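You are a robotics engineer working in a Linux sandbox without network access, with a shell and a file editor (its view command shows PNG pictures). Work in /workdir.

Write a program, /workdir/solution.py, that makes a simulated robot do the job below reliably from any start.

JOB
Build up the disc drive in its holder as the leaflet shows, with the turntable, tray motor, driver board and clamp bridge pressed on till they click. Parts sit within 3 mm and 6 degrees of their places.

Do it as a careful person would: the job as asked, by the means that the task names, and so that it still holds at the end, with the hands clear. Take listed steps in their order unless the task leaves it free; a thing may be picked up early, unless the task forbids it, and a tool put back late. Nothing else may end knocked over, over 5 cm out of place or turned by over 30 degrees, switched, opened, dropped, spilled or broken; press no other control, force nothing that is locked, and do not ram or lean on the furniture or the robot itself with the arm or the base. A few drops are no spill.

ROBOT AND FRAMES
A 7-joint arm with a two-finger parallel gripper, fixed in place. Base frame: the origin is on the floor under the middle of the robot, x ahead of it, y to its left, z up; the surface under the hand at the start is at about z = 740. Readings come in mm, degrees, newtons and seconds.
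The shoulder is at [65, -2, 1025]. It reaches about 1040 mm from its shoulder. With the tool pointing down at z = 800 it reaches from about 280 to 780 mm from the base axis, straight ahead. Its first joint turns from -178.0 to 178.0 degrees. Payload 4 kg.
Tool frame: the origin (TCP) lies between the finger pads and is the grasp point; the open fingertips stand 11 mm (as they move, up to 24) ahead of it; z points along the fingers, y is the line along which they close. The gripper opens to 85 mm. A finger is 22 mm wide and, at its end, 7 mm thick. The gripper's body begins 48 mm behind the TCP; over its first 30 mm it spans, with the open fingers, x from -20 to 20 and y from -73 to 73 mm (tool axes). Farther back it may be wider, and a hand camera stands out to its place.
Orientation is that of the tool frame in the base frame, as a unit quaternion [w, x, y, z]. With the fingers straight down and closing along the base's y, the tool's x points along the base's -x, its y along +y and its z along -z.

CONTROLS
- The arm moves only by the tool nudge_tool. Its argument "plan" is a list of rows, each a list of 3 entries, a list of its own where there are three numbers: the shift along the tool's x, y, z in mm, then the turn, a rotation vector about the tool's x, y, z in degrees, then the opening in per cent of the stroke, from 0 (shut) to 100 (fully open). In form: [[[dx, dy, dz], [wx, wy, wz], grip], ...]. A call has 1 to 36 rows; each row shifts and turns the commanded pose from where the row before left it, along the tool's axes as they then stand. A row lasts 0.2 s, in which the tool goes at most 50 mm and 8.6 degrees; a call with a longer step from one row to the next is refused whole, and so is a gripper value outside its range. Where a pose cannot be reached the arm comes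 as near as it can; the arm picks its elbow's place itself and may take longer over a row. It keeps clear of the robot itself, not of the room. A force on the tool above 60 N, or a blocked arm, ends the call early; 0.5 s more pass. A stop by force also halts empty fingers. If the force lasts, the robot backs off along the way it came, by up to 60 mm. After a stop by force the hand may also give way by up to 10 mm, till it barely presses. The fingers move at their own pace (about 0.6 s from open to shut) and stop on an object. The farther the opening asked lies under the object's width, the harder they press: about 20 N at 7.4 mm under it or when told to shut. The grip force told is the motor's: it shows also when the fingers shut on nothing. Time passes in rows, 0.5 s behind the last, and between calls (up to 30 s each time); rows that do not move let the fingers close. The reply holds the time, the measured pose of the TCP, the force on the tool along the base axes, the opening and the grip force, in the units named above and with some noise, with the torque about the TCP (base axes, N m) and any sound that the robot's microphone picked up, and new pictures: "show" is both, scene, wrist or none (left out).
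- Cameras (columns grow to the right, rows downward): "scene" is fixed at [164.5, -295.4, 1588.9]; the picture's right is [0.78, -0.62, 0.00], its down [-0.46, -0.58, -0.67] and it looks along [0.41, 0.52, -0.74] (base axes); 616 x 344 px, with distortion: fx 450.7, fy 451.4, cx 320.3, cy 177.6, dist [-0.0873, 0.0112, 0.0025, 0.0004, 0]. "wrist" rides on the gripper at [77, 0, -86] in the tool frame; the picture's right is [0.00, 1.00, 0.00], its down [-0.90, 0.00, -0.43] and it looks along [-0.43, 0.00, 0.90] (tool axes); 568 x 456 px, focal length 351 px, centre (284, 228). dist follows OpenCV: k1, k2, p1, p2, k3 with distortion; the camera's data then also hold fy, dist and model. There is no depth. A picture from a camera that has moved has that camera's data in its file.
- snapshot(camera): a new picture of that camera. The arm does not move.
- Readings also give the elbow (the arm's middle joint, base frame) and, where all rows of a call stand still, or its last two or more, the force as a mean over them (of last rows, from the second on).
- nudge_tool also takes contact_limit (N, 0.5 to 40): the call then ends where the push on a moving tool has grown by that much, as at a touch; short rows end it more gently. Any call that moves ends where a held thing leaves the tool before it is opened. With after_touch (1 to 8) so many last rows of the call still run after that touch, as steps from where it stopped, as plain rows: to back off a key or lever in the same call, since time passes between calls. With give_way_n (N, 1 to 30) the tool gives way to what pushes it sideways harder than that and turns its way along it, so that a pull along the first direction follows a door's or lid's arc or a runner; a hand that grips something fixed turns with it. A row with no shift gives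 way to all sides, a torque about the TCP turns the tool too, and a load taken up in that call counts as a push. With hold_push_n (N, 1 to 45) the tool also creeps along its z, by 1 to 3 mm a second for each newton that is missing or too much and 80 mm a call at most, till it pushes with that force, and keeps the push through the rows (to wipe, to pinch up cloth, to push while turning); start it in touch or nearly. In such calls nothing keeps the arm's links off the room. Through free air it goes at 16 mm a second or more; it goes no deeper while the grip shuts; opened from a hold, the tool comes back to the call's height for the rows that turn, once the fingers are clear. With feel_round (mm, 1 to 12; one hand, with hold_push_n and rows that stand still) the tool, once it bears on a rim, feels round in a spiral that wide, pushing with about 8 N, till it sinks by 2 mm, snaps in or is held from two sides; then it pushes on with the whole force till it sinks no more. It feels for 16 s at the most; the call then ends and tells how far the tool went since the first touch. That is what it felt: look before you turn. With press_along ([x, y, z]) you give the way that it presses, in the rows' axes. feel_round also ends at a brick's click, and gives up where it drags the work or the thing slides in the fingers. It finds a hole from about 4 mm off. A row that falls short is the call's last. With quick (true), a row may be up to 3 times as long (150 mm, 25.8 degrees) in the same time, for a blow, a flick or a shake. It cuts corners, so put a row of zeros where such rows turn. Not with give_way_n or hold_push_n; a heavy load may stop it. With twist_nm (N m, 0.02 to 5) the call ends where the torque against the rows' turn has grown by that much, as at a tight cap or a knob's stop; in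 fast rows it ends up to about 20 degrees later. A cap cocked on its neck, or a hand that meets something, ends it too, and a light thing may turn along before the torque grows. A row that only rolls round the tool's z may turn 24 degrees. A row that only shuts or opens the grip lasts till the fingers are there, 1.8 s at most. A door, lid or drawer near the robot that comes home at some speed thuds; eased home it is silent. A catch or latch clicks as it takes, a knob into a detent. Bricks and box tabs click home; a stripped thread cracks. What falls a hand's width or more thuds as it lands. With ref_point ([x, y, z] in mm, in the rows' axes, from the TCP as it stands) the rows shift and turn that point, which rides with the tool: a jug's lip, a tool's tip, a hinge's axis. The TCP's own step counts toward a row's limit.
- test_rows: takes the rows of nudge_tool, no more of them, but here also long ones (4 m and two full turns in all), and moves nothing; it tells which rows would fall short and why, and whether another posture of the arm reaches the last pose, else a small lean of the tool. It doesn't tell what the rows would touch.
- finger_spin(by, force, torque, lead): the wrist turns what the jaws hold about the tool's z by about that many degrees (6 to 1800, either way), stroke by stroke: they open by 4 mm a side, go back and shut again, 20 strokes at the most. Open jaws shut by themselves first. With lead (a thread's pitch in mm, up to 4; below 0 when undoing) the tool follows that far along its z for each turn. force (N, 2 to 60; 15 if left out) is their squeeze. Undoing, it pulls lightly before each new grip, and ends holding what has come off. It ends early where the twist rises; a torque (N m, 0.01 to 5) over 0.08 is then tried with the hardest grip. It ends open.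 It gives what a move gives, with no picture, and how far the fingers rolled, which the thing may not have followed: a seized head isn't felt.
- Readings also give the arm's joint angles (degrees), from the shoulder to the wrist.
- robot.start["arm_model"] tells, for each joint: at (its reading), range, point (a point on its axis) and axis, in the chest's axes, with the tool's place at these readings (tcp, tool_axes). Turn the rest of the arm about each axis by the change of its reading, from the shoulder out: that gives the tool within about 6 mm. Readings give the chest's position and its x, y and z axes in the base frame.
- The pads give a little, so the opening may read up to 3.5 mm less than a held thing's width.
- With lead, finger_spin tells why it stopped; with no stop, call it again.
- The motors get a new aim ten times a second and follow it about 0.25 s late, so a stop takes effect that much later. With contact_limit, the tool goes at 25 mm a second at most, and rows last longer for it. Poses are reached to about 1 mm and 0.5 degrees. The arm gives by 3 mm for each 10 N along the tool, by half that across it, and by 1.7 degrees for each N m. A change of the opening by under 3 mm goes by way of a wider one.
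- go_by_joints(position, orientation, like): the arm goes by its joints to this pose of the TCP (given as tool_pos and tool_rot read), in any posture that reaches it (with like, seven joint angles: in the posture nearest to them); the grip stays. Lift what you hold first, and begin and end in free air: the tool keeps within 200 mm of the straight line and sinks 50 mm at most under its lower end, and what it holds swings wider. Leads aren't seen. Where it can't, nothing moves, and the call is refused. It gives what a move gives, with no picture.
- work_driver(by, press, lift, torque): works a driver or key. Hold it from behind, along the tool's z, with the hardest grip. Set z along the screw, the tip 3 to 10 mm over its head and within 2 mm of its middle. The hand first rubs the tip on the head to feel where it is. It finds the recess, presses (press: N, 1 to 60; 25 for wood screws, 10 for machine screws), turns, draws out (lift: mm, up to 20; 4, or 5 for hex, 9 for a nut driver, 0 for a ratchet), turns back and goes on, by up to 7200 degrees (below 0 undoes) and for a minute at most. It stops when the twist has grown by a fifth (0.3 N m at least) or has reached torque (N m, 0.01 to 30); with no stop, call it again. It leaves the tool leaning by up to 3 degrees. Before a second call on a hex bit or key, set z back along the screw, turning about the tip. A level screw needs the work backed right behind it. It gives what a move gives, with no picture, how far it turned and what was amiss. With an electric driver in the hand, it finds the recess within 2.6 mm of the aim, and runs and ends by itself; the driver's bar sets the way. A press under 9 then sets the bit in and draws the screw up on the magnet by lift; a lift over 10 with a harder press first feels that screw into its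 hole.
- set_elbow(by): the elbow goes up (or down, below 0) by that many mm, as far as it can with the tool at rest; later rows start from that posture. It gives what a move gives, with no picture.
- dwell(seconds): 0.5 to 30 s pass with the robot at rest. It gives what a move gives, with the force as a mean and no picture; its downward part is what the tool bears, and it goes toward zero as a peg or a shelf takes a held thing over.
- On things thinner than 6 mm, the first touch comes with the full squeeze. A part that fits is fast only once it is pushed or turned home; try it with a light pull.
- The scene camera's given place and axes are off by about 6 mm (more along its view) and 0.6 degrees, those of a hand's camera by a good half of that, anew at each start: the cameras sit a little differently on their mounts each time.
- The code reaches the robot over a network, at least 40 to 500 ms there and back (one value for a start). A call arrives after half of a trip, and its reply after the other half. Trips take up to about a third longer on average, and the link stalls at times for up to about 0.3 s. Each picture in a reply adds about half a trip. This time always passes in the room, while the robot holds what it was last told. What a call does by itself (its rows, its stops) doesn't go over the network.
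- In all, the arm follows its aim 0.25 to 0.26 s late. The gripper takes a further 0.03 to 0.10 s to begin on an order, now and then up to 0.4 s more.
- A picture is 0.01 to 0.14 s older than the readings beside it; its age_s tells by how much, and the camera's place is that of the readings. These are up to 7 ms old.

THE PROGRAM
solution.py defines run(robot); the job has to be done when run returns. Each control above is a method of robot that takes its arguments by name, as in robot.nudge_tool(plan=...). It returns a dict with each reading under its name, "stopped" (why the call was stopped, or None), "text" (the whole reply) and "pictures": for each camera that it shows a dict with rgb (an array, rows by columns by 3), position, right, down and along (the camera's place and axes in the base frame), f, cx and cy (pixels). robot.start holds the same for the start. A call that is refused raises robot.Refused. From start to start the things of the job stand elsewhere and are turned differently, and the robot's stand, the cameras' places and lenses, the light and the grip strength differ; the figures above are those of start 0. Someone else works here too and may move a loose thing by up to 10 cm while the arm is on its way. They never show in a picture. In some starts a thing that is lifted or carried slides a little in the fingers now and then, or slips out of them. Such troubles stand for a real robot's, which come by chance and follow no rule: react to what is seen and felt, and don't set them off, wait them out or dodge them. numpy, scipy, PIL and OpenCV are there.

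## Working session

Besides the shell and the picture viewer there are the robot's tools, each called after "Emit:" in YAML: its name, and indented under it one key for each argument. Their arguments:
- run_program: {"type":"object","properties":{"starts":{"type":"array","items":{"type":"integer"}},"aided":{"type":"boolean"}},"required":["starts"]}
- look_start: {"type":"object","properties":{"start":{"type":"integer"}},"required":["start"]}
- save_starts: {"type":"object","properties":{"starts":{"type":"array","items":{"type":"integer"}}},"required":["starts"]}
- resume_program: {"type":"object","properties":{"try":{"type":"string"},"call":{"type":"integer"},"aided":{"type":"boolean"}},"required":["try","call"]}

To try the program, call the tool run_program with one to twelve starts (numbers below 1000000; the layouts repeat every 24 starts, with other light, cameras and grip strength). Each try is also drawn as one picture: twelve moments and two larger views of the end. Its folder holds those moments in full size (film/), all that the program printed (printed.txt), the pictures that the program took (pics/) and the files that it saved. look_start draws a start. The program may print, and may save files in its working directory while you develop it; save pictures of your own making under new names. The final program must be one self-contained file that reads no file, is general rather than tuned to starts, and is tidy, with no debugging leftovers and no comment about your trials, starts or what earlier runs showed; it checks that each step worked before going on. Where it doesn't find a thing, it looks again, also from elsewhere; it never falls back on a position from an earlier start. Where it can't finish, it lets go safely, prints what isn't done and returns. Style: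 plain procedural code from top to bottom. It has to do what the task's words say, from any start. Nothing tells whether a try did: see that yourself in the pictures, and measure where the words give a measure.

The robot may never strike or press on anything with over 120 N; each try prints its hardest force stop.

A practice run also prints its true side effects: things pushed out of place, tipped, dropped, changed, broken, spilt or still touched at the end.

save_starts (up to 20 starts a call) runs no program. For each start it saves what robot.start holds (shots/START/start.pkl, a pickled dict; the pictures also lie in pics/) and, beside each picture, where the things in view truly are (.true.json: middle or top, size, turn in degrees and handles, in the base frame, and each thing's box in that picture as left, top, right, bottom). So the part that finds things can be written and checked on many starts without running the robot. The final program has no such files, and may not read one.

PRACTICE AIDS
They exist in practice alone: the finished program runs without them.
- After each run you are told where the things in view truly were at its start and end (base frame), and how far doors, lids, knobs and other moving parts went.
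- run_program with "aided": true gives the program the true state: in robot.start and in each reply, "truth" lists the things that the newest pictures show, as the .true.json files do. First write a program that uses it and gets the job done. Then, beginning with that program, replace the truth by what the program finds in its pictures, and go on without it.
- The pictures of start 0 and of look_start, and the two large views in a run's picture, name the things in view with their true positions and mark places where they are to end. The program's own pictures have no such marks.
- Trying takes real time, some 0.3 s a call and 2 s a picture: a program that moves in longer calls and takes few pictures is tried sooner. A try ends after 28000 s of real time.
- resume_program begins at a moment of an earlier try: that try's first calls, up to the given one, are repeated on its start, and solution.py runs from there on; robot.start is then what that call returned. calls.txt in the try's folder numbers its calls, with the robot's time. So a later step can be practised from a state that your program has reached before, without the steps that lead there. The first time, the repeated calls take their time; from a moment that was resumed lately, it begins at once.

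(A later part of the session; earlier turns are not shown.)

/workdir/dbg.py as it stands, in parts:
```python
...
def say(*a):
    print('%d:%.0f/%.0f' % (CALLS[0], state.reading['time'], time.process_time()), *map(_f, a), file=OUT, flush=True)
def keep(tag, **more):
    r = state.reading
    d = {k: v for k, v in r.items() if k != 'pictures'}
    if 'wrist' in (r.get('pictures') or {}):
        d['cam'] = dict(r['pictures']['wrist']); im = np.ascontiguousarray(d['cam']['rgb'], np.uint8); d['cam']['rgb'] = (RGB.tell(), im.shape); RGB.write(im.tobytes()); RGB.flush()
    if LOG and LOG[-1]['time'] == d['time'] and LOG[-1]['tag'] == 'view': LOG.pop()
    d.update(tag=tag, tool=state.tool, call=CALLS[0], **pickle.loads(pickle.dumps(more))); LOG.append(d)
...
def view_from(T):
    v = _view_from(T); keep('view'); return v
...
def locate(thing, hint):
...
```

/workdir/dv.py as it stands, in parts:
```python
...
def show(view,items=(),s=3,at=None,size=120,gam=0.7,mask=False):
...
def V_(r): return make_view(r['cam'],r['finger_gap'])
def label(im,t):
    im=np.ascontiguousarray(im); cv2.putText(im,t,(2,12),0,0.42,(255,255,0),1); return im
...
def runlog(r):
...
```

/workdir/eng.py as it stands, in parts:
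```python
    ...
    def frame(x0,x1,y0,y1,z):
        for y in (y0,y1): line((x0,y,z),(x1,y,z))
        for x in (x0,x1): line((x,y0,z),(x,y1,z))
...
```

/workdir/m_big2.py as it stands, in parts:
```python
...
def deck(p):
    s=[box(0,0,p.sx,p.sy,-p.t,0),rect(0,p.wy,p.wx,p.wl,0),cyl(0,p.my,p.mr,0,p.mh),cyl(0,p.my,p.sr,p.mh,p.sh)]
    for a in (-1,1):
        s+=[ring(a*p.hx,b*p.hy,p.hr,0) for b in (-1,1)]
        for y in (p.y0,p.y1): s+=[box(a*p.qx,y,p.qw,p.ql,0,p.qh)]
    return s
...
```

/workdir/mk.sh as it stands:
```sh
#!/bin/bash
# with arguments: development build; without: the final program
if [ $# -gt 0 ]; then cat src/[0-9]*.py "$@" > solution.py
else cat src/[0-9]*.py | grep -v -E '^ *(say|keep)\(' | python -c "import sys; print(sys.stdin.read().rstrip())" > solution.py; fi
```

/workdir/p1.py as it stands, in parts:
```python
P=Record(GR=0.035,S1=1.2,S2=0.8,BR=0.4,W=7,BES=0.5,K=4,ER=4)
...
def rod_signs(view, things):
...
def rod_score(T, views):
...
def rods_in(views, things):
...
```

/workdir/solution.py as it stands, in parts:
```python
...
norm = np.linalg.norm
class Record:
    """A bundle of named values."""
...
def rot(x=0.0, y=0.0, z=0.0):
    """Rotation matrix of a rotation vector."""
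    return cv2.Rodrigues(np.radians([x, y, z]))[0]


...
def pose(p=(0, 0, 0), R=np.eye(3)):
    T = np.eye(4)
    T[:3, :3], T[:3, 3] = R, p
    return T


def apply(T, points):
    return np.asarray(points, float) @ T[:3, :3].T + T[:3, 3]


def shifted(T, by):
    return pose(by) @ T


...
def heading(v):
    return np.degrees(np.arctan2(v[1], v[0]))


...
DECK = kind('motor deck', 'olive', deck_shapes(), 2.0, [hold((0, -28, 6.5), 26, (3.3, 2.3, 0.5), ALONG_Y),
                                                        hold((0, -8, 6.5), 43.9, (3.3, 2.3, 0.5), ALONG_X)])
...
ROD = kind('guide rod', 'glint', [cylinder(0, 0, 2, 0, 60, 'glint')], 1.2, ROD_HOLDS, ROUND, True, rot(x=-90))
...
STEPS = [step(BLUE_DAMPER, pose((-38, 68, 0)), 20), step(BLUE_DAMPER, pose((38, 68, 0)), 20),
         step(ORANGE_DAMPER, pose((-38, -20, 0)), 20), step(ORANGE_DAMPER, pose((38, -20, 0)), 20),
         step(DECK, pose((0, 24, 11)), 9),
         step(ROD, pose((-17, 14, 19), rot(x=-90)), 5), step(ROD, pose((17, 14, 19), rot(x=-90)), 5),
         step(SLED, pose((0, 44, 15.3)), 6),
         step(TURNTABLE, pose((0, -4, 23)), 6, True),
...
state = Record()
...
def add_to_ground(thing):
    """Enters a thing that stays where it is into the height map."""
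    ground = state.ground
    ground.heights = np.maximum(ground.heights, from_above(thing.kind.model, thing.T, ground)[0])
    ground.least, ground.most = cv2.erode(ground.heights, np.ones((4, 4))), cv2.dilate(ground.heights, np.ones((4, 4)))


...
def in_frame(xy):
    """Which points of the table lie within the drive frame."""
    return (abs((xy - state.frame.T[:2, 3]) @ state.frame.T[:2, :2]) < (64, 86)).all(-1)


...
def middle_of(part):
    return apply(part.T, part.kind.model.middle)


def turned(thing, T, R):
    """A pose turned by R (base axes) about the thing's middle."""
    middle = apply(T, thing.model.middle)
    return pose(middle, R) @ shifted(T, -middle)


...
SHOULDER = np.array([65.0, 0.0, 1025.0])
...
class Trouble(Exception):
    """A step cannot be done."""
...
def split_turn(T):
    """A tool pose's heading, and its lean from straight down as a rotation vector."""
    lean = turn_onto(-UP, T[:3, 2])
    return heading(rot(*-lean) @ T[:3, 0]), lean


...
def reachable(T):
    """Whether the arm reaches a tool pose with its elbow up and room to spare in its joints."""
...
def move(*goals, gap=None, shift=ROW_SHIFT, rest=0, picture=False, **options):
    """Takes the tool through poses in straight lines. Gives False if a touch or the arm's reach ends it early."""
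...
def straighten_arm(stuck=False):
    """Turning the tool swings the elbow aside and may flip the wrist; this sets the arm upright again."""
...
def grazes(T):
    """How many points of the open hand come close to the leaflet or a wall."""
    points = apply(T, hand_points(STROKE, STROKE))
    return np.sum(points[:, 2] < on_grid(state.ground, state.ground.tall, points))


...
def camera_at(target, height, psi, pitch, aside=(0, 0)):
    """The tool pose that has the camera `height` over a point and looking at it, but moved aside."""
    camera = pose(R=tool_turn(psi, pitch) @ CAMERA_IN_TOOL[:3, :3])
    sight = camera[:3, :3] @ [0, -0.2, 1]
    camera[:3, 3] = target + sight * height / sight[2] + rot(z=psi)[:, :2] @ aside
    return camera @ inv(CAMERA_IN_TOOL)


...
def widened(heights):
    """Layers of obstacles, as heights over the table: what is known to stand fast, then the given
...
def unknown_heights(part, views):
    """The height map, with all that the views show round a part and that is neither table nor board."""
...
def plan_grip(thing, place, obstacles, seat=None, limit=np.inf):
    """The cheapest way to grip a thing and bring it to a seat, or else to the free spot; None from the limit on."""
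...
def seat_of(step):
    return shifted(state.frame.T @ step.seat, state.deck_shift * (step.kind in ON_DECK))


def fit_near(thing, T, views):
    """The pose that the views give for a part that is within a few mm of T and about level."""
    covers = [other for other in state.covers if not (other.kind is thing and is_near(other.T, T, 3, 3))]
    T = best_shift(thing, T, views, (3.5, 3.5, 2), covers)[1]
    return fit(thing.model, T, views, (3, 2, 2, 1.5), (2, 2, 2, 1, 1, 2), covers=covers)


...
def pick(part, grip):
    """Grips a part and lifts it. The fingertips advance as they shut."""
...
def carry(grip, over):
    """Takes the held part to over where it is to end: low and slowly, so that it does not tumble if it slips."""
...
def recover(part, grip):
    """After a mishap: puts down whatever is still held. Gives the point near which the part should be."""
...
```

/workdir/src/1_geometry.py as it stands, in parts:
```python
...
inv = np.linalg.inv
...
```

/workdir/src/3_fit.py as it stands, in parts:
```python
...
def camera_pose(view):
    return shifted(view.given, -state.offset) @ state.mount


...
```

```bash
cd /workdir && cat > x9.py <<'E'


# data: rods dropped over the frame, seen from all round
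def _rods(): return [t for t in state.reading.get('truth') or [] if t['name'] == 'guide rod' and in_frame(np.array(t['centre'][:2]))]
def _views():
    middle, views = apply(state.frame.T, (0, 20, 15)), []
    for psi, first in ((-135, -14), (-90, -14), (-45, -14), (0, -14), (0, 25), (45, -14), (90, -14), (135, -14)):
        poses = [camera_at(middle, 140 + pitch, heading(middle - SHOULDER) + psi, pitch) for pitch in (first, -5, 5, 15)]
        for T in [T for T in poses if reachable(T) and not grazes(T)][:1]:
            straighten_arm(); views.append(view_from(T)); keep('ring', psi=psi, first=first, case=X.n)
    straighten_arm()
    return views
X = Record(n=0)
_install2 = install
def _drop(step, grip):
    X.n += 1; rng = np.random.default_rng(int(state.frame.T[1, 3] * 1000) + 100 * X.n)
    wide = X.n > 6
    grip.end = shifted(turned(ROD, grip.end, rot(*rng.normal(size=3) * [0, 3, 3 + 20 * wide])), rng.normal(size=3) * [2, 2.5, 0] + wide * np.array([-rng.uniform(0, 90), 0, 0]))
    carry(grip, rng.uniform(19, 45) + 20 * wide); move(gap=12, rest=4)
def install(step):
    if step.kind is not ROD: return _install2(step)
    state.failed_grips, state.doubted, state.mishaps, state.frame_views = [], [], 0, []
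    lying, views = [], []
    for k in range(11):
        if X.n >= 8: break
        step = STEPS[5 + X.n % 2]; part = grip = None
        try:
            straighten_arm()
            if len(lying) < 2: part = locate(ROD, None)
            else:
                lying.sort(key=lambda p: norm(middle_of(p) - apply(seat_of(step), ROD.model.middle))); part = lying[0]; part.views = []
            saved = state.ground.heights
            for other in lying:
                if other is not part: add_to_ground(other)
            grip = plan_grip(ROD, part.T, widened(unknown_heights(part, part.views)), seat_of(step))
            state.ground.heights = saved; add_to_ground(state.frame)
            say('rod', middle_of(part) - state.frame.T[:3, 3], part.T[:3, 2], 'cost', grip.cost, grip.spare, split_turn(grip.start))
            pick(part, grip); _drop(step, grip)
        except Mishap as m:
            say('MISHAP', m); recover(part, grip)
        views = _views(); deck = Record(kind=DECK, T=fit_near(DECK, state.placed[4].T, views))
        for v in views: v.signs = rod_signs(v, [state.frame] + state.placed[:4] + [deck])
        lying = []
        for t in _rods():
            slope = np.degrees(np.arcsin(max(t['foot_top_z'][1] - t['foot_top_z'][0] - 5, 0) / 60))
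            Ts = [pose(t['centre'], rot(z=h) @ rot(x=-90 + slope)) @ pose(-ROD.model.middle) for h in np.arange(0, 360, 1.5)]
            lying.append(Record(kind=ROD, T=max(Ts, key=lambda T: rod_score(T, views)), score=0))
        say('LYING', *[middle_of(p) - state.frame.T[:3, 3] for p in lying], 'deck', (deck.T - state.placed[4].T)[:3, 3])
    raise Trouble('end of test')
_print = print
def print(*a, **k):
    if k or not a[0].startswith('Trying'): _print(*a, **k)
E
sh mk.sh dbg.py p1.py x9.py && python -m py_compile solution.py
```

```text
(no output)
```

Emit:
run_program:
  starts: [9,11,19,4,7]
  aided: true

```text
start 9: the program ran to its end; ended at 1147 s after 460 calls; force stops 0; side effects: none; picture: runs/041_start9/film.png
truly, at the start (base frame, mm): orange damper middle [474.0, 201.0, 745.0], turned -123.0 degrees; orange damper middle [755.0, 194.0, 745.0], turned -56.0 degrees; blue damper middle [688.0, -7.0, 753.0], turned 81.0 degrees; blue damper middle [657.0, 53.0, 747.0], turned 180.0 degrees; motor deck middle [431.0, 394.0, 754.0], turned 144.0 degrees; guide rod middle [654.0, -182.0, 742.0], turned -95.0 degrees; guide rod middle [514.0, -97.0, 742.0], turned -172.0 degrees; laser sled middle [402.0, 27.0, 748.0], turned 95.0 degrees; large gear middle [411.0, -61.0, 746.0], turned 70.0 degrees; double gear middle [845.0, -178.0, 749.0], turned -135.0 degrees; disc clamper middle [457.0, 42.0, 749.0], turned -108.0 degrees; turntable middle [774.0, 85.0, 746.0], turned 112.0 degrees; tray motor middle [413.0, 89.0, 750.0], turned -4.0 degrees; driver board middle [730.0, -112.0, 762.0], turned -90.0 degrees; clamp bridge middle [643.0, 326.0, 762.0], turned -111.0 degrees; red plug middle [525.0, -256.0, 746.0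], turned 90.0 degrees
truly, at the end (base frame, mm): orange damper middle [600.0, 112.0, 753.0], turned -127.0 degrees; motor deck middle [644.0, 150.0, 768.0], turned -90.0 degrees; guide rod middle [664.0, 167.0, 767.0], turned -91.0 degrees; guide rod middle [521.0, -96.0, 742.0], turned 5.0 degrees; laser sled middle [402.0, 27.0, 748.0], turned 95.0 degrees; large gear middle [411.0, -61.0, 746.0], turned 70.0 degrees; double gear middle [845.0, -178.0, 749.0], turned -135.0 degrees; disc clamper middle [457.0, 42.0, 749.0], turned -108.0 degrees; turntable middle [774.0, 85.0, 746.0], turned 112.0 degrees; tray motor middle [413.0, 89.0, 750.0], turned -4.0 degrees; driver board middle [732.0, -112.0, 762.0], turned -90.0 degrees; clamp bridge middle [643.0, 326.0, 762.0], turned -111.0 degrees; drive frame middle [620.0, 150.0, 770.0], turned -90.0 degrees; parts board middle [647.0, -54.0, 751.0], turned -90.0 degrees; parts board middle [582.0, 349.0, 749.0], turned -111.0 degrees; disc drive leaflet middle [936.0, 115.0, 873.0], turned -90.0 degrees
Stopped, because end of test. Not built in: guide rod, guide rod, laser sled, turntable, large gear, tray motor, double gear, driver board, clamp bridge, disc clamper.

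start 11: the program ran to its end; ended at 766 s after 338 calls; force stops 0; side effects: none; picture: runs/041_start11/film.png
truly, at the start (base frame, mm): orange damper middle [787.0, -141.0, 745.0], turned 35.0 degrees; orange damper middle [791.0, 181.0, 745.0], turned -98.0 degrees; blue damper middle [492.0, 201.0, 745.0], turned 31.0 degrees; blue damper middle [534.0, 99.0, 749.0], turned 60.0 degrees; motor deck middle [540.0, 416.0, 767.0], turned 47.0 degrees; guide rod middle [536.0, -3.0, 750.0], turned -91.0 degrees; guide rod middle [600.0, -153.0, 742.0], turned 46.0 degrees; laser sled middle [616.0, -55.0, 755.0], turned -172.0 degrees; large gear middle [843.0, 36.0, 746.0], turned -130.0 degrees; double gear middle [713.0, -17.0, 757.0], turned 97.0 degrees; disc clamper middle [693.0, -123.0, 749.0], turned -15.0 degrees; turntable middle [637.0, 99.0, 751.0], turned -17.0 degrees; tray motor middle [528.0, -84.0, 757.0], turned -28.0 degrees; driver board middle [730.0, -62.0, 762.0], turned -90.0 degrees; clamp bridge middle [639.0, 378.0, 762.0], turned -123.0 degrees; red plug middle [525.0, -206.0, 746.0], turned 90.0 degrees
truly, at the end (base frame, mm): motor deck middle [644.0, 201.0, 768.0], turned -90.0 degrees; guide rod middle [596.0, 187.0, 763.0], turned -116.0 degrees; guide rod middle [611.0, 220.0, 763.0], turned -113.0 degrees; laser sled middle [616.0, -55.0, 755.0], turned -172.0 degrees; large gear middle [843.0, 36.0, 746.0], turned -130.0 degrees; double gear middle [713.0, -17.0, 757.0], turned 97.0 degrees; disc clamper middle [693.0, -123.0, 749.0], turned -15.0 degrees; turntable middle [637.0, 99.0, 751.0], turned -17.0 degrees; tray motor middle [528.0, -84.0, 757.0], turned -28.0 degrees; driver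 board middle [730.0, -62.0, 762.0], turned -90.0 degrees; clamp bridge middle [639.0, 378.0, 762.0], turned -123.0 degrees; drive frame middle [620.0, 201.0, 770.0], turned -90.0 degrees; parts board middle [645.0, -5.0, 751.0], turned -90.0 degrees; parts board middle [585.0, 414.0, 749.0], turned -123.0 degrees; white plug middle [566.0, -192.0, 746.0], turned 90.0 degrees; orange plug middle [648.0, -190.0, 746.0], turned 90.0 degrees
Stopped, because end of test. Not built in: guide rod, guide rod, laser sled, turntable, large gear, tray motor, double gear, driver board, clamp bridge, disc clamper.

start 19: the program ran to its end; ended at 778 s after 356 calls; force stops 0; side effects: none; picture: runs/041_start19/film.png
truly, at the start (base frame, mm): orange damper middle [440.0, -130.0, 745.0], turned -28.0 degrees; orange damper middle [521.0, -31.0, 753.0], turned -73.0 degrees; blue damper middle [553.0, -147.0, 753.0], turned -21.0 degrees; blue damper middle [379.0, -150.0, 745.0], turned -90.0 degrees; motor deck middle [465.0, 260.0, 764.0], turned -52.0 degrees; guide rod middle [756.0, -168.0, 742.0], turned -108.0 degrees; guide rod middle [556.0, -265.0, 742.0], turned -51.0 degrees; laser sled middle [726.0, 90.0, 748.0], turned -59.0 degrees; large gear middle [426.0, 133.0, 746.0], turned 175.0 degrees; double gear middle [424.0, 62.0, 749.0], turned 80.0 degrees; disc clamper middle [479.0, -173.0, 757.0], turned 48.0 degrees; turntable middle [718.0, 198.0, 746.0], turned -76.0 degrees; tray motor middle [732.0, 25.0, 750.0], turned 71.0 degrees; driver board middle [680.0, -162.0, 762.0], turned -90.0 degrees; clamp bridge middle [558.0, 347.0, 762.0], turned -69.0 degrees; parts board middle [595.0, -105.0, 751.0], turned -90.0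 degrees
truly, at the end (base frame, mm): motor deck middle [594.0, 100.0, 768.0], turned -90.0 degrees; guide rod middle [578.0, 111.0, 763.0], turned -119.0 degrees; guide rod middle [519.0, 92.0, 750.0], turned -44.0 degrees; laser sled middle [726.0, 90.0, 748.0], turned -59.0 degrees; large gear middle [426.0, 133.0, 746.0], turned 175.0 degrees; double gear middle [424.0, 62.0, 749.0], turned 80.0 degrees; disc clamper middle [479.0, -173.0, 757.0], turned 48.0 degrees; turntable middle [718.0, 198.0, 746.0], turned -76.0 degrees; tray motor middle [732.0, 25.0, 750.0], turned 71.0 degrees; driver board middle [680.0, -162.0, 762.0], turned -90.0 degrees; drive frame middle [570.0, 100.0, 770.0], turned -90.0 degrees; parts board middle [595.0, -105.0, 751.0], turned -90.0 degrees; parts board middle [497.0, 323.0, 749.0], turned -69.0 degrees; disc drive leaflet middle [879.0, 100.0, 873.0], turned -90.0 degrees; white plug middle [516.0, -292.0, 746.0], turned 90.0 degrees; orange plug middle [598.0, -290.0, 746.0], turned 90.0 degrees
Stopped, because end of test. Not built in: guide rod, guide rod, laser sled, turntable, large gear, tray motor, double gear, driver board, clamp bridge, disc clamper.

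start 4: the program ran to its end; ended at 1004 s after 371 calls; force stops 0; side effects: none; picture: runs/041_start4/film.png
truly, at the start (base frame, mm): orange damper middle [584.0, 391.0, 748.0], turned 37.0 degrees; orange damper middle [360.0, 97.0, 745.0], turned -50.0 degrees; blue damper middle [431.0, 69.0, 745.0], turned 78.0 degrees; blue damper middle [450.0, 242.0, 745.0], turned 133.0 degrees; motor deck middle [530.0, 528.0, 755.0], turned -62.0 degrees; guide rod middle [783.0, 426.0, 747.0], turned -166.0 degrees; guide rod middle [490.0, 306.0, 742.0], turned 56.0 degrees; laser sled middle [805.0, -13.0, 748.0], turned 50.0 degrees; large gear middle [776.0, 347.0, 746.0], turned 153.0 degrees; double gear middle [731.0, 120.0, 757.0], turned -128.0 degrees; disc clamper middle [421.0, 190.0, 749.0], turned -108.0 degrees; turntable middle [651.0, -61.0, 752.0], turned 64.0 degrees; tray motor middle [652.0, 85.0, 757.0], turned 51.0 degrees; driver board middle [730.0, 38.0, 762.0], turned -90.0 degrees; clamp bridge middle [745.0, 514.0, 762.0], turned -91.0 degrees; drive frame middle [620.0, 300.0, 770.0], turned -90.0 degrees
truly, at the end (base frame, mm): motor deck middle [643.0, 301.0, 768.0], turned -90.0 degrees; guide rod middle [606.0, 281.0, 766.0], turned 106.0 degrees; guide rod middle [652.0, 316.0, 768.0], turned 84.0 degrees; laser sled middle [805.0, -13.0, 748.0], turned 50.0 degrees; large gear middle [776.0, 347.0, 746.0], turned 153.0 degrees; double gear middle [731.0, 120.0, 757.0], turned -128.0 degrees; disc clamper middle [421.0, 190.0, 749.0], turned -108.0 degrees; turntable middle [651.0, -61.0, 752.0], turned 64.0 degrees; tray motor middle [652.0, 85.0, 757.0], turned 51.0 degrees; driver board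 middle [730.0, 38.0, 762.0], turned -90.0 degrees; clamp bridge middle [745.0, 514.0, 762.0], turned -91.0 degrees; drive frame middle [620.0, 301.0, 770.0], turned -90.0 degrees; parts board middle [645.0, 95.0, 751.0], turned -90.0 degrees; parts board middle [681.0, 515.0, 749.0], turned -91.0 degrees; white plug middle [566.0, -92.0, 746.0], turned 90.0 degrees; disc drive leaflet middle [934.0, 302.0, 873.0], turned -90.0 degrees
Stopped, because end of test. Not built in: guide rod, guide rod, laser sled, turntable, large gear, tray motor, double gear, driver board, clamp bridge, disc clamper.

start 7: the program ran to its end; ended at 814 s after 358 calls; force stops 0; side effects: none; picture: runs/041_start7/film.png
truly, at the start (base frame, mm): orange damper middle [441.0, -11.0, 745.0], turned -41.0 degrees; orange damper middle [618.0, -177.0, 745.0], turned 11.0 degrees; blue damper middle [655.0, -249.0, 745.0], turned -10.0 degrees; blue damper middle [789.0, -78.0, 745.0], turned 16.0 degrees; motor deck middle [533.0, 395.0, 764.0], turned 113.0 degrees; guide rod middle [752.0, 23.0, 742.0], turned -31.0 degrees; guide rod middle [544.0, -67.0, 750.0], turned 178.0 degrees; laser sled middle [415.0, 48.0, 748.0], turned 79.0 degrees; large gear middle [521.0, -154.0, 753.0], turned 29.0 degrees; double gear middle [368.0, 210.0, 749.0], turned 60.0 degrees; disc clamper middle [749.0, 157.0, 749.0], turned -68.0 degrees; turntable middle [522.0, 44.0, 752.0], turned -179.0 degrees; tray motor middle [697.0, 139.0, 750.0], turned -160.0 degrees; driver board middle [680.0, -112.0, 762.0], turned -90.0 degrees; clamp bridge middle [693.0, 347.0, 762.0], turned -91.0 degrees; parts board middle [595.0, -55.0, 751.0], turned -90.0 degrees
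truly, at the end (base frame, mm): motor deck middle [593.0, 150.0, 768.0], turned -90.0 degrees; guide rod middle [594.0, 155.0, 763.0], turned -112.0 degrees; guide rod middle [540.0, 130.0, 763.0], turned -58.0 degrees; laser sled middle [415.0, 48.0, 748.0], turned 79.0 degrees; large gear middle [521.0, -154.0, 753.0], turned 29.0 degrees; double gear middle [368.0, 210.0, 749.0], turned 60.0 degrees; disc clamper middle [749.0, 157.0, 749.0], turned -68.0 degrees; turntable middle [522.0, 44.0, 752.0], turned -179.0 degrees; tray motor middle [697.0, 139.0, 750.0], turned -160.0 degrees; driver board middle [680.0, -112.0, 762.0], turned -90.0 degrees; clamp bridge middle [693.0, 347.0, 762.0], turned -91.0 degrees; drive frame middle [570.0, 150.0, 770.0], turned -90.0 degrees; parts board middle [595.0, -55.0, 751.0], turned -90.0 degrees; parts board middle [628.0, 348.0, 749.0], turned -91.0 degrees; white plug middle [516.0, -242.0, 746.0], turned 90.0 degrees; orange plug middle [598.0, -240.0, 746.0], turned 90.0 degrees
Stopped, because end of test. Not built in: guide rod, guide rod, laser sled, turntable, large gear, tray motor, double gear, driver board, clamp bridge, disc clamper.
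```

```bash
cd /workdir && export OMP_NUM_THREADS=1 OPENBLAS_NUM_THREADS=1; for s in 9 11 19 4 7; do echo "=== $s"; sed -n '/checkpoint 4/,$p' runs/041_start$s/say.txt | grep -E ' rod \[|MISHAP|shut|down|swung' | sed -E 's/array//g; s/ +/ /g; s/, None//g; s/^[0-9]+:[0-9]+\/[0-9]+ (shut|down|swung|MIS)/\1/; s/:[0-9]+\/[0-9]+//; s/(\.[0-9])[0-9]/\1/g; s/\[[^]]*\]\)/)/; s/swung \[[^]]*\]/swung/; s/(shut [0-9.]+) \[.*/\1/; s/the guide rod is//' | tr '\n' ' ' | sed -E 's/ ([0-9]+ rod \[)/\n\1/g' | tail -n +2; echo; done
cat > t63.py <<'E'
from dv import *
exec(open('p1.py').read())
P.V=(-135,-90,-45,0,1,45,90,135)
CASES=[]
for s in (9,11,19,4,7):
    L=runlog(f'041_start{s}'); last=None; R=[e for e in L if e['tag']=='ring']; G=[]
    for e in R:
        if not G or e['psi']<G[-1][-1]['psi']: G.append([])
        G[-1].append(e)
    for g in G:
        tr=[t for t in g[-1]['truth'] if t['name']=='guide rod' and in_frame(np.array(t['centre'][:2]))]
        if str(tr)==last: continue
        last=str(tr); V={e['psi']+(e['first']>0):V_(e) for e in g}
        placed=[Record(kind=t.kind,T=seat_of(t)) for t in STEPS[:5]]; placed[-1].T=fit_near(DECK,placed[-1].T,list(V.values()))
        CASES.append((s,g[-1]['call'],V,tr,placed,{k:getattr(state,k) for k in('offset','mount','frame','table_z','table_shade')}))
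def ev(verbose=False,**kw):
    old=dict(vars(P)); vars(P).update(kw)
    E=[];F=[];S=[];t0=time.time()
    for s,call,V,tr,placed,st in CASES:
        vars(state).update(st); V=[V[k] for k in P.V if k in V]
        R=rods_in(V,[state.frame]+placed); o=''
        for k,r in enumerate(R):
            if k<len(tr):
                t=min(tr,key=lambda t:norm(middle_of(r)-t['centre'])); d=np.r_[middle_of(r)-t['centre'],abs(r.T[2,2])*60-max(np.ptp(t['foot_top_z'])-4.8,0)]
                E.append(d); S.append(r.score); o+=' | %.2f %s %s'%(r.score,(middle_of(r)-state.frame.T[:3,3]).round(1),d.round(1))
            else: F.append(r.score); o+=' | false %.2f'%r.score
        if verbose: print(s,call,len(V),o)
    E=np.array(E); print(kw,len(E),'med',np.median(abs(E),0),'90%',np.percentile(abs(E),90,0),'bad',(norm(E[:,:3],axis=1)>2.2).sum(),'true',np.sort(S)[:3],'false',np.sort(F)[-2:],'t %.0f'%(time.time()-t0),flush=True)
    vars(P).update(old)
exec(sys.argv[1])
E
python t63.py 'ev(True)'
```

```text
=== 9
146 rod [-105.5 -247.4 -6.1 ] [-0.1 0.9 0. ] cost 12.1 1.6 (-82.0 ) down True [-0.3 -0.4 0.8] shut 0.0 MISHAP  not between the fingers
171 rod [ 34.2 -332.1 -6.1 ] [-1. 0.1 -0. ] cost 0.0 6 (-5.4 ) down True [ 1.4 -0.2 -0.3] shut 3.5
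199 rod [ -99.4 -245.8 -6.1 ] [-0.0 1. 0. ] cost 179.0 1.6 (-92.7 ) down True [-2.2 2.1 4.0] MISHAP the fingers met something on the way down
223 rod [ -99.4 -246.1 -6.1 ] [-0.0 1. -0. ] cost 186.5 1.6 (89.6 ) down True [-1.8 -0.0 3.6] MISHAP the fingers met something on the way down
249 rod [ -99.2 -246.1 -6.1 ] [-0.0 1. 0. ] cost 190.9 1.6 (100.8 ) down True [-2.3 -1.0 4.1] MISHAP the fingers met something on the way down
276 rod [ -99.4 -246.1 -6.1 ] [-0.0 1. -0. ] cost 199.2 1.6 (-81.6 ) down True [-1.9 -1.3 4.0] MISHAP the fingers met something on the way down
300 rod [ -99.2 -246.0 -6.1 ] [-0.0 1. 0. ] cost 236.7 1.6 (-98.6 ) down True [-2.5 4.0 4.8] MISHAP the fingers met something on the way down
327 rod [ -99.1 -246.2 -6.1 ] [-0.0 1. -0. ] cost 243.0 1.6 (-86.0 ) down True [-0.7 4.6 7.4] MISHAP the fingers met something on the way down
353 rod [ -99.5 -246.1 -6.1 ] [-0.0 1. 0. ] cost 241.1 1.6 (-85.9 ) down True [-0.5 5.7 7.5] MISHAP the fingers met something on the way down
416 rod [ -99.4 -246.0 -6.1 ] [-0.0 1. -0. ] cost 205.1 1.6 (94.0 ) MISHAP  no longer where it was seen
436 rod [ -99.4 -246.0 -6.1 ] [-0.0 1. -0. ] cost 205.1 1.6 (94.0 ) down True [ 0.9 -6.2 7.5] MISHAP the fingers met something on the way down 
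=== 11
155 rod [ -20.2 -353.1 -6.1 ] [-0.7 0.6 0. ] cost 0.1 6 (-44.0 ) down True [ 0.1 0.7 -0.4] shut 4.0
180 rod [ -84.3 -202.9 1.8] [-1. 0.0 -0. ] cost 0.0 6 (-1.5 ) down True [-0.0 0.2 -0.5] shut 4.0
201 rod [39.0 17.8 22. ] [-1. 0.0 0.0] cost 0.1 6 (-1.5 ) down False [-0.8 0.2 -4.7] shut 4.1 swung [-0.0, 0.0, -0.0]
224 rod [ 43.0 -16.1 19. ] [-1. 0.0 0. ] cost 0.0 6 (-1.5 ) down False [-1.3 -0.4 -4.5] shut 3.5 swung [0.0, -0.0, -0.0]
248 rod [48.0 18.8 22. ] [ 0.9 -0. 0.1 ] cost 0.1 6 (-0.0 ) down False [-0.3 0.2 -4.0] shut 4.0 swung [-0.0, 0.0, 0.0]
270 rod [ 44.0 -15.1 19. ] [ 1. -0.0 0. ] cost 0.0 6 (-1.5 ) down False [ 1. -1.4 -4.5] shut 3.4 swung [0.0, 0.0, 0.0]
289 rod [37.0 18.8 20. ] [-0.9 0. 0.1] cost 0.1 6 (-0.0 ) down False [-0.7 0.9 -3.7] shut 3.5
311 rod [ 47.0 -16.1 22. ] [ 1. -0. 0.0] cost 0.1 6 (-0.0 ) down False [-1.2 1.2 -4.4] shut 4.2 swung [-0.0, -0.0, 0.1] 
=== 19
160 rod [ 185.9 -267.8 -6.1 ] [-0.9 0.3 -0. ] cost 0.0 6 (-18.0 ) down True [ 0.3 0.1 -0.5] shut 3.2 MISHAP a move ended early (stopped in row 5: the held thing left the tool; the commanded pose is now the measured one)
184 rod [ -14.0 -365.1 -6.1 ] [-0.7 -0.6 -0. ] cost 3.7 6 (-141.5 ) down True [-1.2 0.6 -0.5] shut 4.0
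218 rod [ 180.9 -259.8 -6.1 ] [-0.9 0.3 0. ] cost 0.0 6 (-18.0 ) down True [-0.4 2.2 -0.5] shut 3.9
239 rod [ 43.8 -16.9 19. ] [-1. 0. 0.] cost 0.0 6 (-0.0 ) down False [-0.2 -1.3 -4.2] shut 4.0 swung [0.0, 0.0, -0.0]
260 rod [37.8 17.0 20. ] [-0.9 -0.1 0.1] cost 0.1 6 (6.0 ) down False [ 0.0 -1.2 -3.7] shut 3.6
281 rod [ 44.8 -19.9 22. ] [ 1. -0.0 0.0] cost 0.0 6 (-3.0 ) down False [-0.2 1. -4.6] shut 3.7 swung [-0.0, -0.0, 0.0]
304 rod [43.8 17.0 19. ] [-1. 0. 0.0] cost 0.0 6 (-0.0 ) down True [ 0.5 0.3 -4.3] shut 4.2 swung [-0.0, 0.2, 0.0]
329 rod [ 47.8 -23.9 20. ] [0.9 0.1 0.1] cost 0.1 6 (6.0 ) down False [ 0.8 0.2 -3.6] shut 4.1 
=== 4
160 rod [-129.7 5.9 -6.1 ] [-0.8 0.5 -0. ] cost 0.1 6 (-34.0 ) down True [ 0.0 -0.8 -0.6] shut 4.1
182 rod [162.7 123.8 2.6 ] [-0.2 0.9 0.2] cost 11.0 6 (100.4 ) down False [ 1.0 0.8 -3.9] shut 0.0 MISHAP  not between the fingers
212 rod [165.6 125.7 -0.1] [-0.2 0.9 0.1] cost 11.0 3 (-79.4 ) down True [ 0.8 0.4 -1.1] shut 4.3
235 rod [42.8 16.6 19. ] [-1. 0. 0.] cost 0.1 6 (-0.0 ) down False [-0.9 -0.2 -4.1] shut 3.4 swung [0.0, -0.0, 0.0]
257 rod [ 41.8 -31.3 15. ] [-1. -0.0 0.0] cost 0.0 6 (3.0 ) down True [ 0.9 -0.2 -0.6] shut 4.1
280 rod [42.8 17.6 19. ] [ 1. -0. 0.0] cost 0.1 6 (-0.0 ) down False [-0.1 1.5 -3.8] shut 4.0 swung [-0.0, 0.0, 0.0]
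301 rod [ 38.8 -16.3 22. ] [-0.9 0. 0.1 ] cost 0.1 6 (-0.0 ) down False [ 0.1 0.4 -4.2] shut 3.9 swung [0.0, -0.0, -0.0]
320 rod [50.8 18.6 20. ] [0.9 0.0 0.1] cost 0.2 6 (4.5 ) down True [ 0.4 1.3 -3.6] shut 3.8
344 rod [ 44.8 -15.3 21. ] [0.9 0.0 0.1 ] cost 0.1 6 (1.5 ) down False [ 0.1 -0.3 -4.5] shut 3.7 swung [-0.0, 0.0, 0.0] 
=== 7
138 rod [ 182.0 -127.2 -6.1 ] [-0.5 -0.8 -0. ] cost 0.1 6 (58.5 ) down True [-0.5 0.1 -0.5] shut 4.1
164 rod [ -26.0 -217.4 1.9] [0.0 1. 0. ] cost 1.9 6 (-92.0 ) down True [ 0.6 -1.7 -0.4] shut 0.1 MISHAP  not between the fingers
192 rod [ -21.7 -217.4 1.9] [ 0.0 1. -0. ] cost 2.0 6 (87.5 ) down True [ 0.1 -0.2 -0.5] shut 4.0
213 rod [46.9 14.8 21. ] [ 0.9 -0.0 0.1 ] cost 0.1 6 (-1.5 ) down False [-0.6 -1.8 -3.4] shut 4.1 swung [0.0, -0.0, -0.0]
236 rod [ 44.9 -18.1 19. ] [ 1. -0. 0.0] cost 0.0 6 (-0.0 ) down True [-0.5 -1.1 -4.6] shut 3.4 swung [0.0, 0.0, -0.0]
261 rod [43.9 15.8 19. ] [ 1. -0. 0.0] cost 0.0 6 (-0.0 ) down False [ 0.3 -1.1 -3.2] shut 3.8 swung [0.0, 0.0, -0.1]
284 rod [ 41.9 -19.1 21. ] [-1. -0.0 0.0] cost 0.0 6 (1.5 ) down False [-0.1 0.0 -4.7] shut 3.5 swung [0.0, 0.0, -0.0]
308 rod [40.9 26.8 15. ] [-1. 0.0 0.0] cost 0.0 6 (-1.5 ) down True [ 1.4 -0.6 -0.3] shut 4.2
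332 rod [ 43.9 -17.1 19. ] [-1. 0. 0.] cost 0.0 6 (-0.0 ) down True [ 0.7 1. -0.8] shut 4.0 swung [0.0, 0.0, 0.0] 
9 167 8  | false 0.30 | false 0.19
9 192 8  | 0.67 [44.2 16.7 19.4] [0.1 0.1 0.4 0.1] | false 0.26
11 176 8  | 0.60 [38.1 18.1 22.5] [-1.   0.3  0.5  1.3] | false 0.17
11 200 8  | 0.56 [37.9 18.6 21.1] [-1.2  0.8 -0.9  1.7] | 0.56 [ 43.  -16.9  19.5] [-0.1 -0.7  0.5  0.3]
11 223 8  | 0.70 [47.9 17.9 21.8] [-0.2  0.1 -0.2 -0.8] | 0.59 [ 43.1 -16.9  19.3] [ 0.  -0.7  0.3  0.6]
11 247 8  | 0.67 [48.3 18.6 22.2] [ 0.2 -0.2  0.2 -2.2] | 0.62 [ 44.9 -16.6  19.5] [ 0.8 -0.4  0.5  0.7]
11 269 8  | 0.66 [36.  18.6 20.5] [-1.1 -0.2  0.5 -0.8] | 0.60 [ 43.9 -16.   19.3] [-0.2 -0.8  0.3  0.5]
11 288 8  | 0.67 [ 47.1 -16.4  21.4] [ 0.  -0.2 -0.6  1.1] | 0.63 [36.1 18.6 20.2] [-1.  -0.2  0.2 -0.7]
11 311 8  | 0.69 [ 46.7 -16.4  21.7] [-0.4 -0.2 -0.3  0.7] | 0.35 [-9.1 19.8 17.5] [-0.2  0.   2.5  3. ]
11 333 8  | 0.48 [-23.5 -13.7  15.5] [ 0.4 -0.6  0.5  1. ] | 0.31 [-9.1 20.  17.2] [-0.2  0.2  2.2  1.9]
19 180 8  | false 0.28 | false 0.19
19 205 8  | 0.64 [ 43.7 -17.1  19.8] [-0.2 -0.2  0.8  0.1] | false 0.30
19 238 8  | 0.63 [ 43.8 -17.1  19.5] [-0.1 -0.2  0.5  1.1] | 0.59 [37.7 15.3 19.9] [-0.1  0.3 -0.1  2.8]
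19 258 8  | 0.71 [ 44.8 -19.8  22.1] [-0.1  0.1  0.1 -0.6] | 0.64 [37.3 16.6 20. ] [-0.5 -0.5 -0.   0.4]
19 280 8  | 0.71 [ 45.1 -19.6  22. ] [ 0.3  0.3 -0.  -0. ] | 0.66 [43.6 16.1 19.7] [-0.3  0.   0.7 -1.1]
19 303 8  | 0.72 [ 46.7 -24.4  21.2] [-1.1 -0.5  1.2  0.1] | 0.66 [43.6 16.5 19.8] [-0.2 -0.5  0.8 -1.2]
19 327 8  | 0.71 [ 47.3 -23.6  21.2] [-0.5  0.3  1.2 -1.6] | 0.49 [ 8.4 10.6 16.2] [ 0.5 -0.5  1.2 -0.2]
19 351 8  | 0.50 [ 8.2 10.7 15.7] [ 0.4 -0.3  0.7 -0.9] | 0.18 [-52.   -9.6   3.2] [-0.8 -1.7  1.2 -1.1]
4 178 8  | 0.59 [44.1 16.7 18.5] [ 1.2  0.  -0.5  1.1] | false 0.09
4 234 8  | 0.74 [ 41.8 -32.   14.4] [-1.1 -0.6 -0.6 -1.2] | 0.61 [43.9 16.7 19.3] [1.  0.  0.3 0.1]
4 256 8  | 0.74 [ 40.8 -32.   14.4] [-1.  -0.6 -0.6 -0.7] | 0.62 [43. 17. 20.] [ 0.1  0.3  1.  -0.7]
4 279 8  | 0.61 [43.3 17.7 19.5] [ 0.4  0.   0.5 -0.6] | 0.58 [ 39.4 -17.1  20.9] [-0.4  0.3 -1.1  1.2]
4 300 8  | 0.72 [51.1 18.6 20.1] [ 0.2 -0.1  0.1 -1.1] | 0.56 [ 39.2 -16.1  21.5] [ 0.3  0.2 -0.5 -0.6]
4 319 8  | 0.72 [51.9 18.5 20.1] [ 1.  -0.2  0.1 -0.2] | 0.65 [ 45.4 -15.5  20.9] [ 0.6 -0.1 -0.1 -0.5]
4 343 8  | 0.65 [ 45.6 -15.2  21.6] [ 0.8  0.1  0.6 -2.1] | 0.54 [30.8 17.6 19.9] [-1.1  0.9 -0.1  1.3]
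4 366 8  | 0.66 [-14.1 -19.8  18.9] [ 0.1 -0.4  0.9 -0.8] | 0.53 [31.3 17.  20. ] [-0.5  1.3 -0.   1.5]
7 160 8  | 0.64 [47.3 15.1 21.4] [ 0.4  0.3 -0.6 -0.5] | false 0.14
7 212 8  | 0.63 [47.3 15.1 21.4] [ 0.4  0.3  0.4 -0.9] | 0.61 [ 45.2 -18.3  19.2] [ 0.2 -0.2  0.2 -0.5]
7 235 8  | 0.64 [44.5 15.8 19.7] [ 0.5 -0.1  0.7 -1.2] | 0.61 [ 45.1 -18.2  19.4] [ 0.1 -0.1  0.4 -1.2]
7 260 8  | 0.63 [44.1 15.8 20. ] [ 0.2 -0.1  1.  -0.9] | 0.53 [ 41.7 -16.1  24.2] [ 0.7  0.   0.2 -1.2]
7 283 8  | 0.69 [40.3 26.5 16. ] [-0.7 -0.4  1.  -0.1] | 0.61 [ 42.  -18.7  21.8] [0.  0.4 0.8 1.4]
7 307 8  | 0.69 [40.1 26.7 15.3] [-0.9 -0.2  0.3  0.3] | 0.62 [ 43.9 -18.3  19.5] [-0.1 -0.2  0.5  1.1]
7 331 8  | 0.73 [32.2 18.  15.8] [ 0.2  0.1  0.8 -1.2] | 0.61 [ 44.  -17.5  19.8] [ 0.  -0.4  0.8  0. ]
7 353 8  | 0.57 [24.8  4.4 16.2] [ 0.8 -0.5  1.2 -0.1] | 0.19 [-56.3 -61.2  10.3] [-26.3 -41.1  -4.7 -25.7]
{} 59 med [0.37 0.25 0.51 0.91] 90% [1.06 0.73 1.2  1.74] bad 4 true [0.18 0.19 0.31] false [0.3 0.3] t 36
```

```bash
cd /workdir && export OMP_NUM_THREADS=1 OPENBLAS_NUM_THREADS=1; cat > t64.txt <<'E'
ims=[]
for s,call,V,tr,placed,st in CASES:
    if (s,call) not in ((19,351),(7,353),(19,205),(11,333)): continue
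    vars(state).update(st); R=rods_in(list(V.values()),[state.frame]+placed); print([(middle_of(r)-state.frame.T[:3,3]).round(1) for r in R])
    for k in (-90,0,90):
        v=V[k]; p=apply(state.frame.T,(0,0,10)); z=apply(inv(camera_pose(v)),p)[2]; m=rod_signs(v,[state.frame]+placed)
        w=Record(**{**vars(v),'rgb':np.uint8(np.repeat(m[...,None]*127+128,3,2))})
        for u in (v,w): ims.append(label(cv2.resize(show(u,[(ROD.model,R[1].T)] if u is w else (),s=1,at=p,size=180*351/z,gam=0.8 if u is v else 1),(320,320),interpolation=cv2.INTER_AREA),f'{s}'))
cv2.imwrite('v/a.png',np.vstack([np.hstack(ims[j:j+6]) for j in range(0,len(ims),6)])[...,::-1])
E
python t63.py "$(cat t64.txt)"
```

```text
[array([-23.5, -13.7,  15.5]), array([-9.1, 20. , 17.2])]
[array([ 43.7, -17.1,  19.8]), array([-58. , -60.9,   9.2])]
[array([ 8.2, 10.7, 15.7]), array([-52. ,  -9.6,   3.2])]
[array([24.8,  4.4, 16.2]), array([-56.3, -61.2,  10.3])]
```

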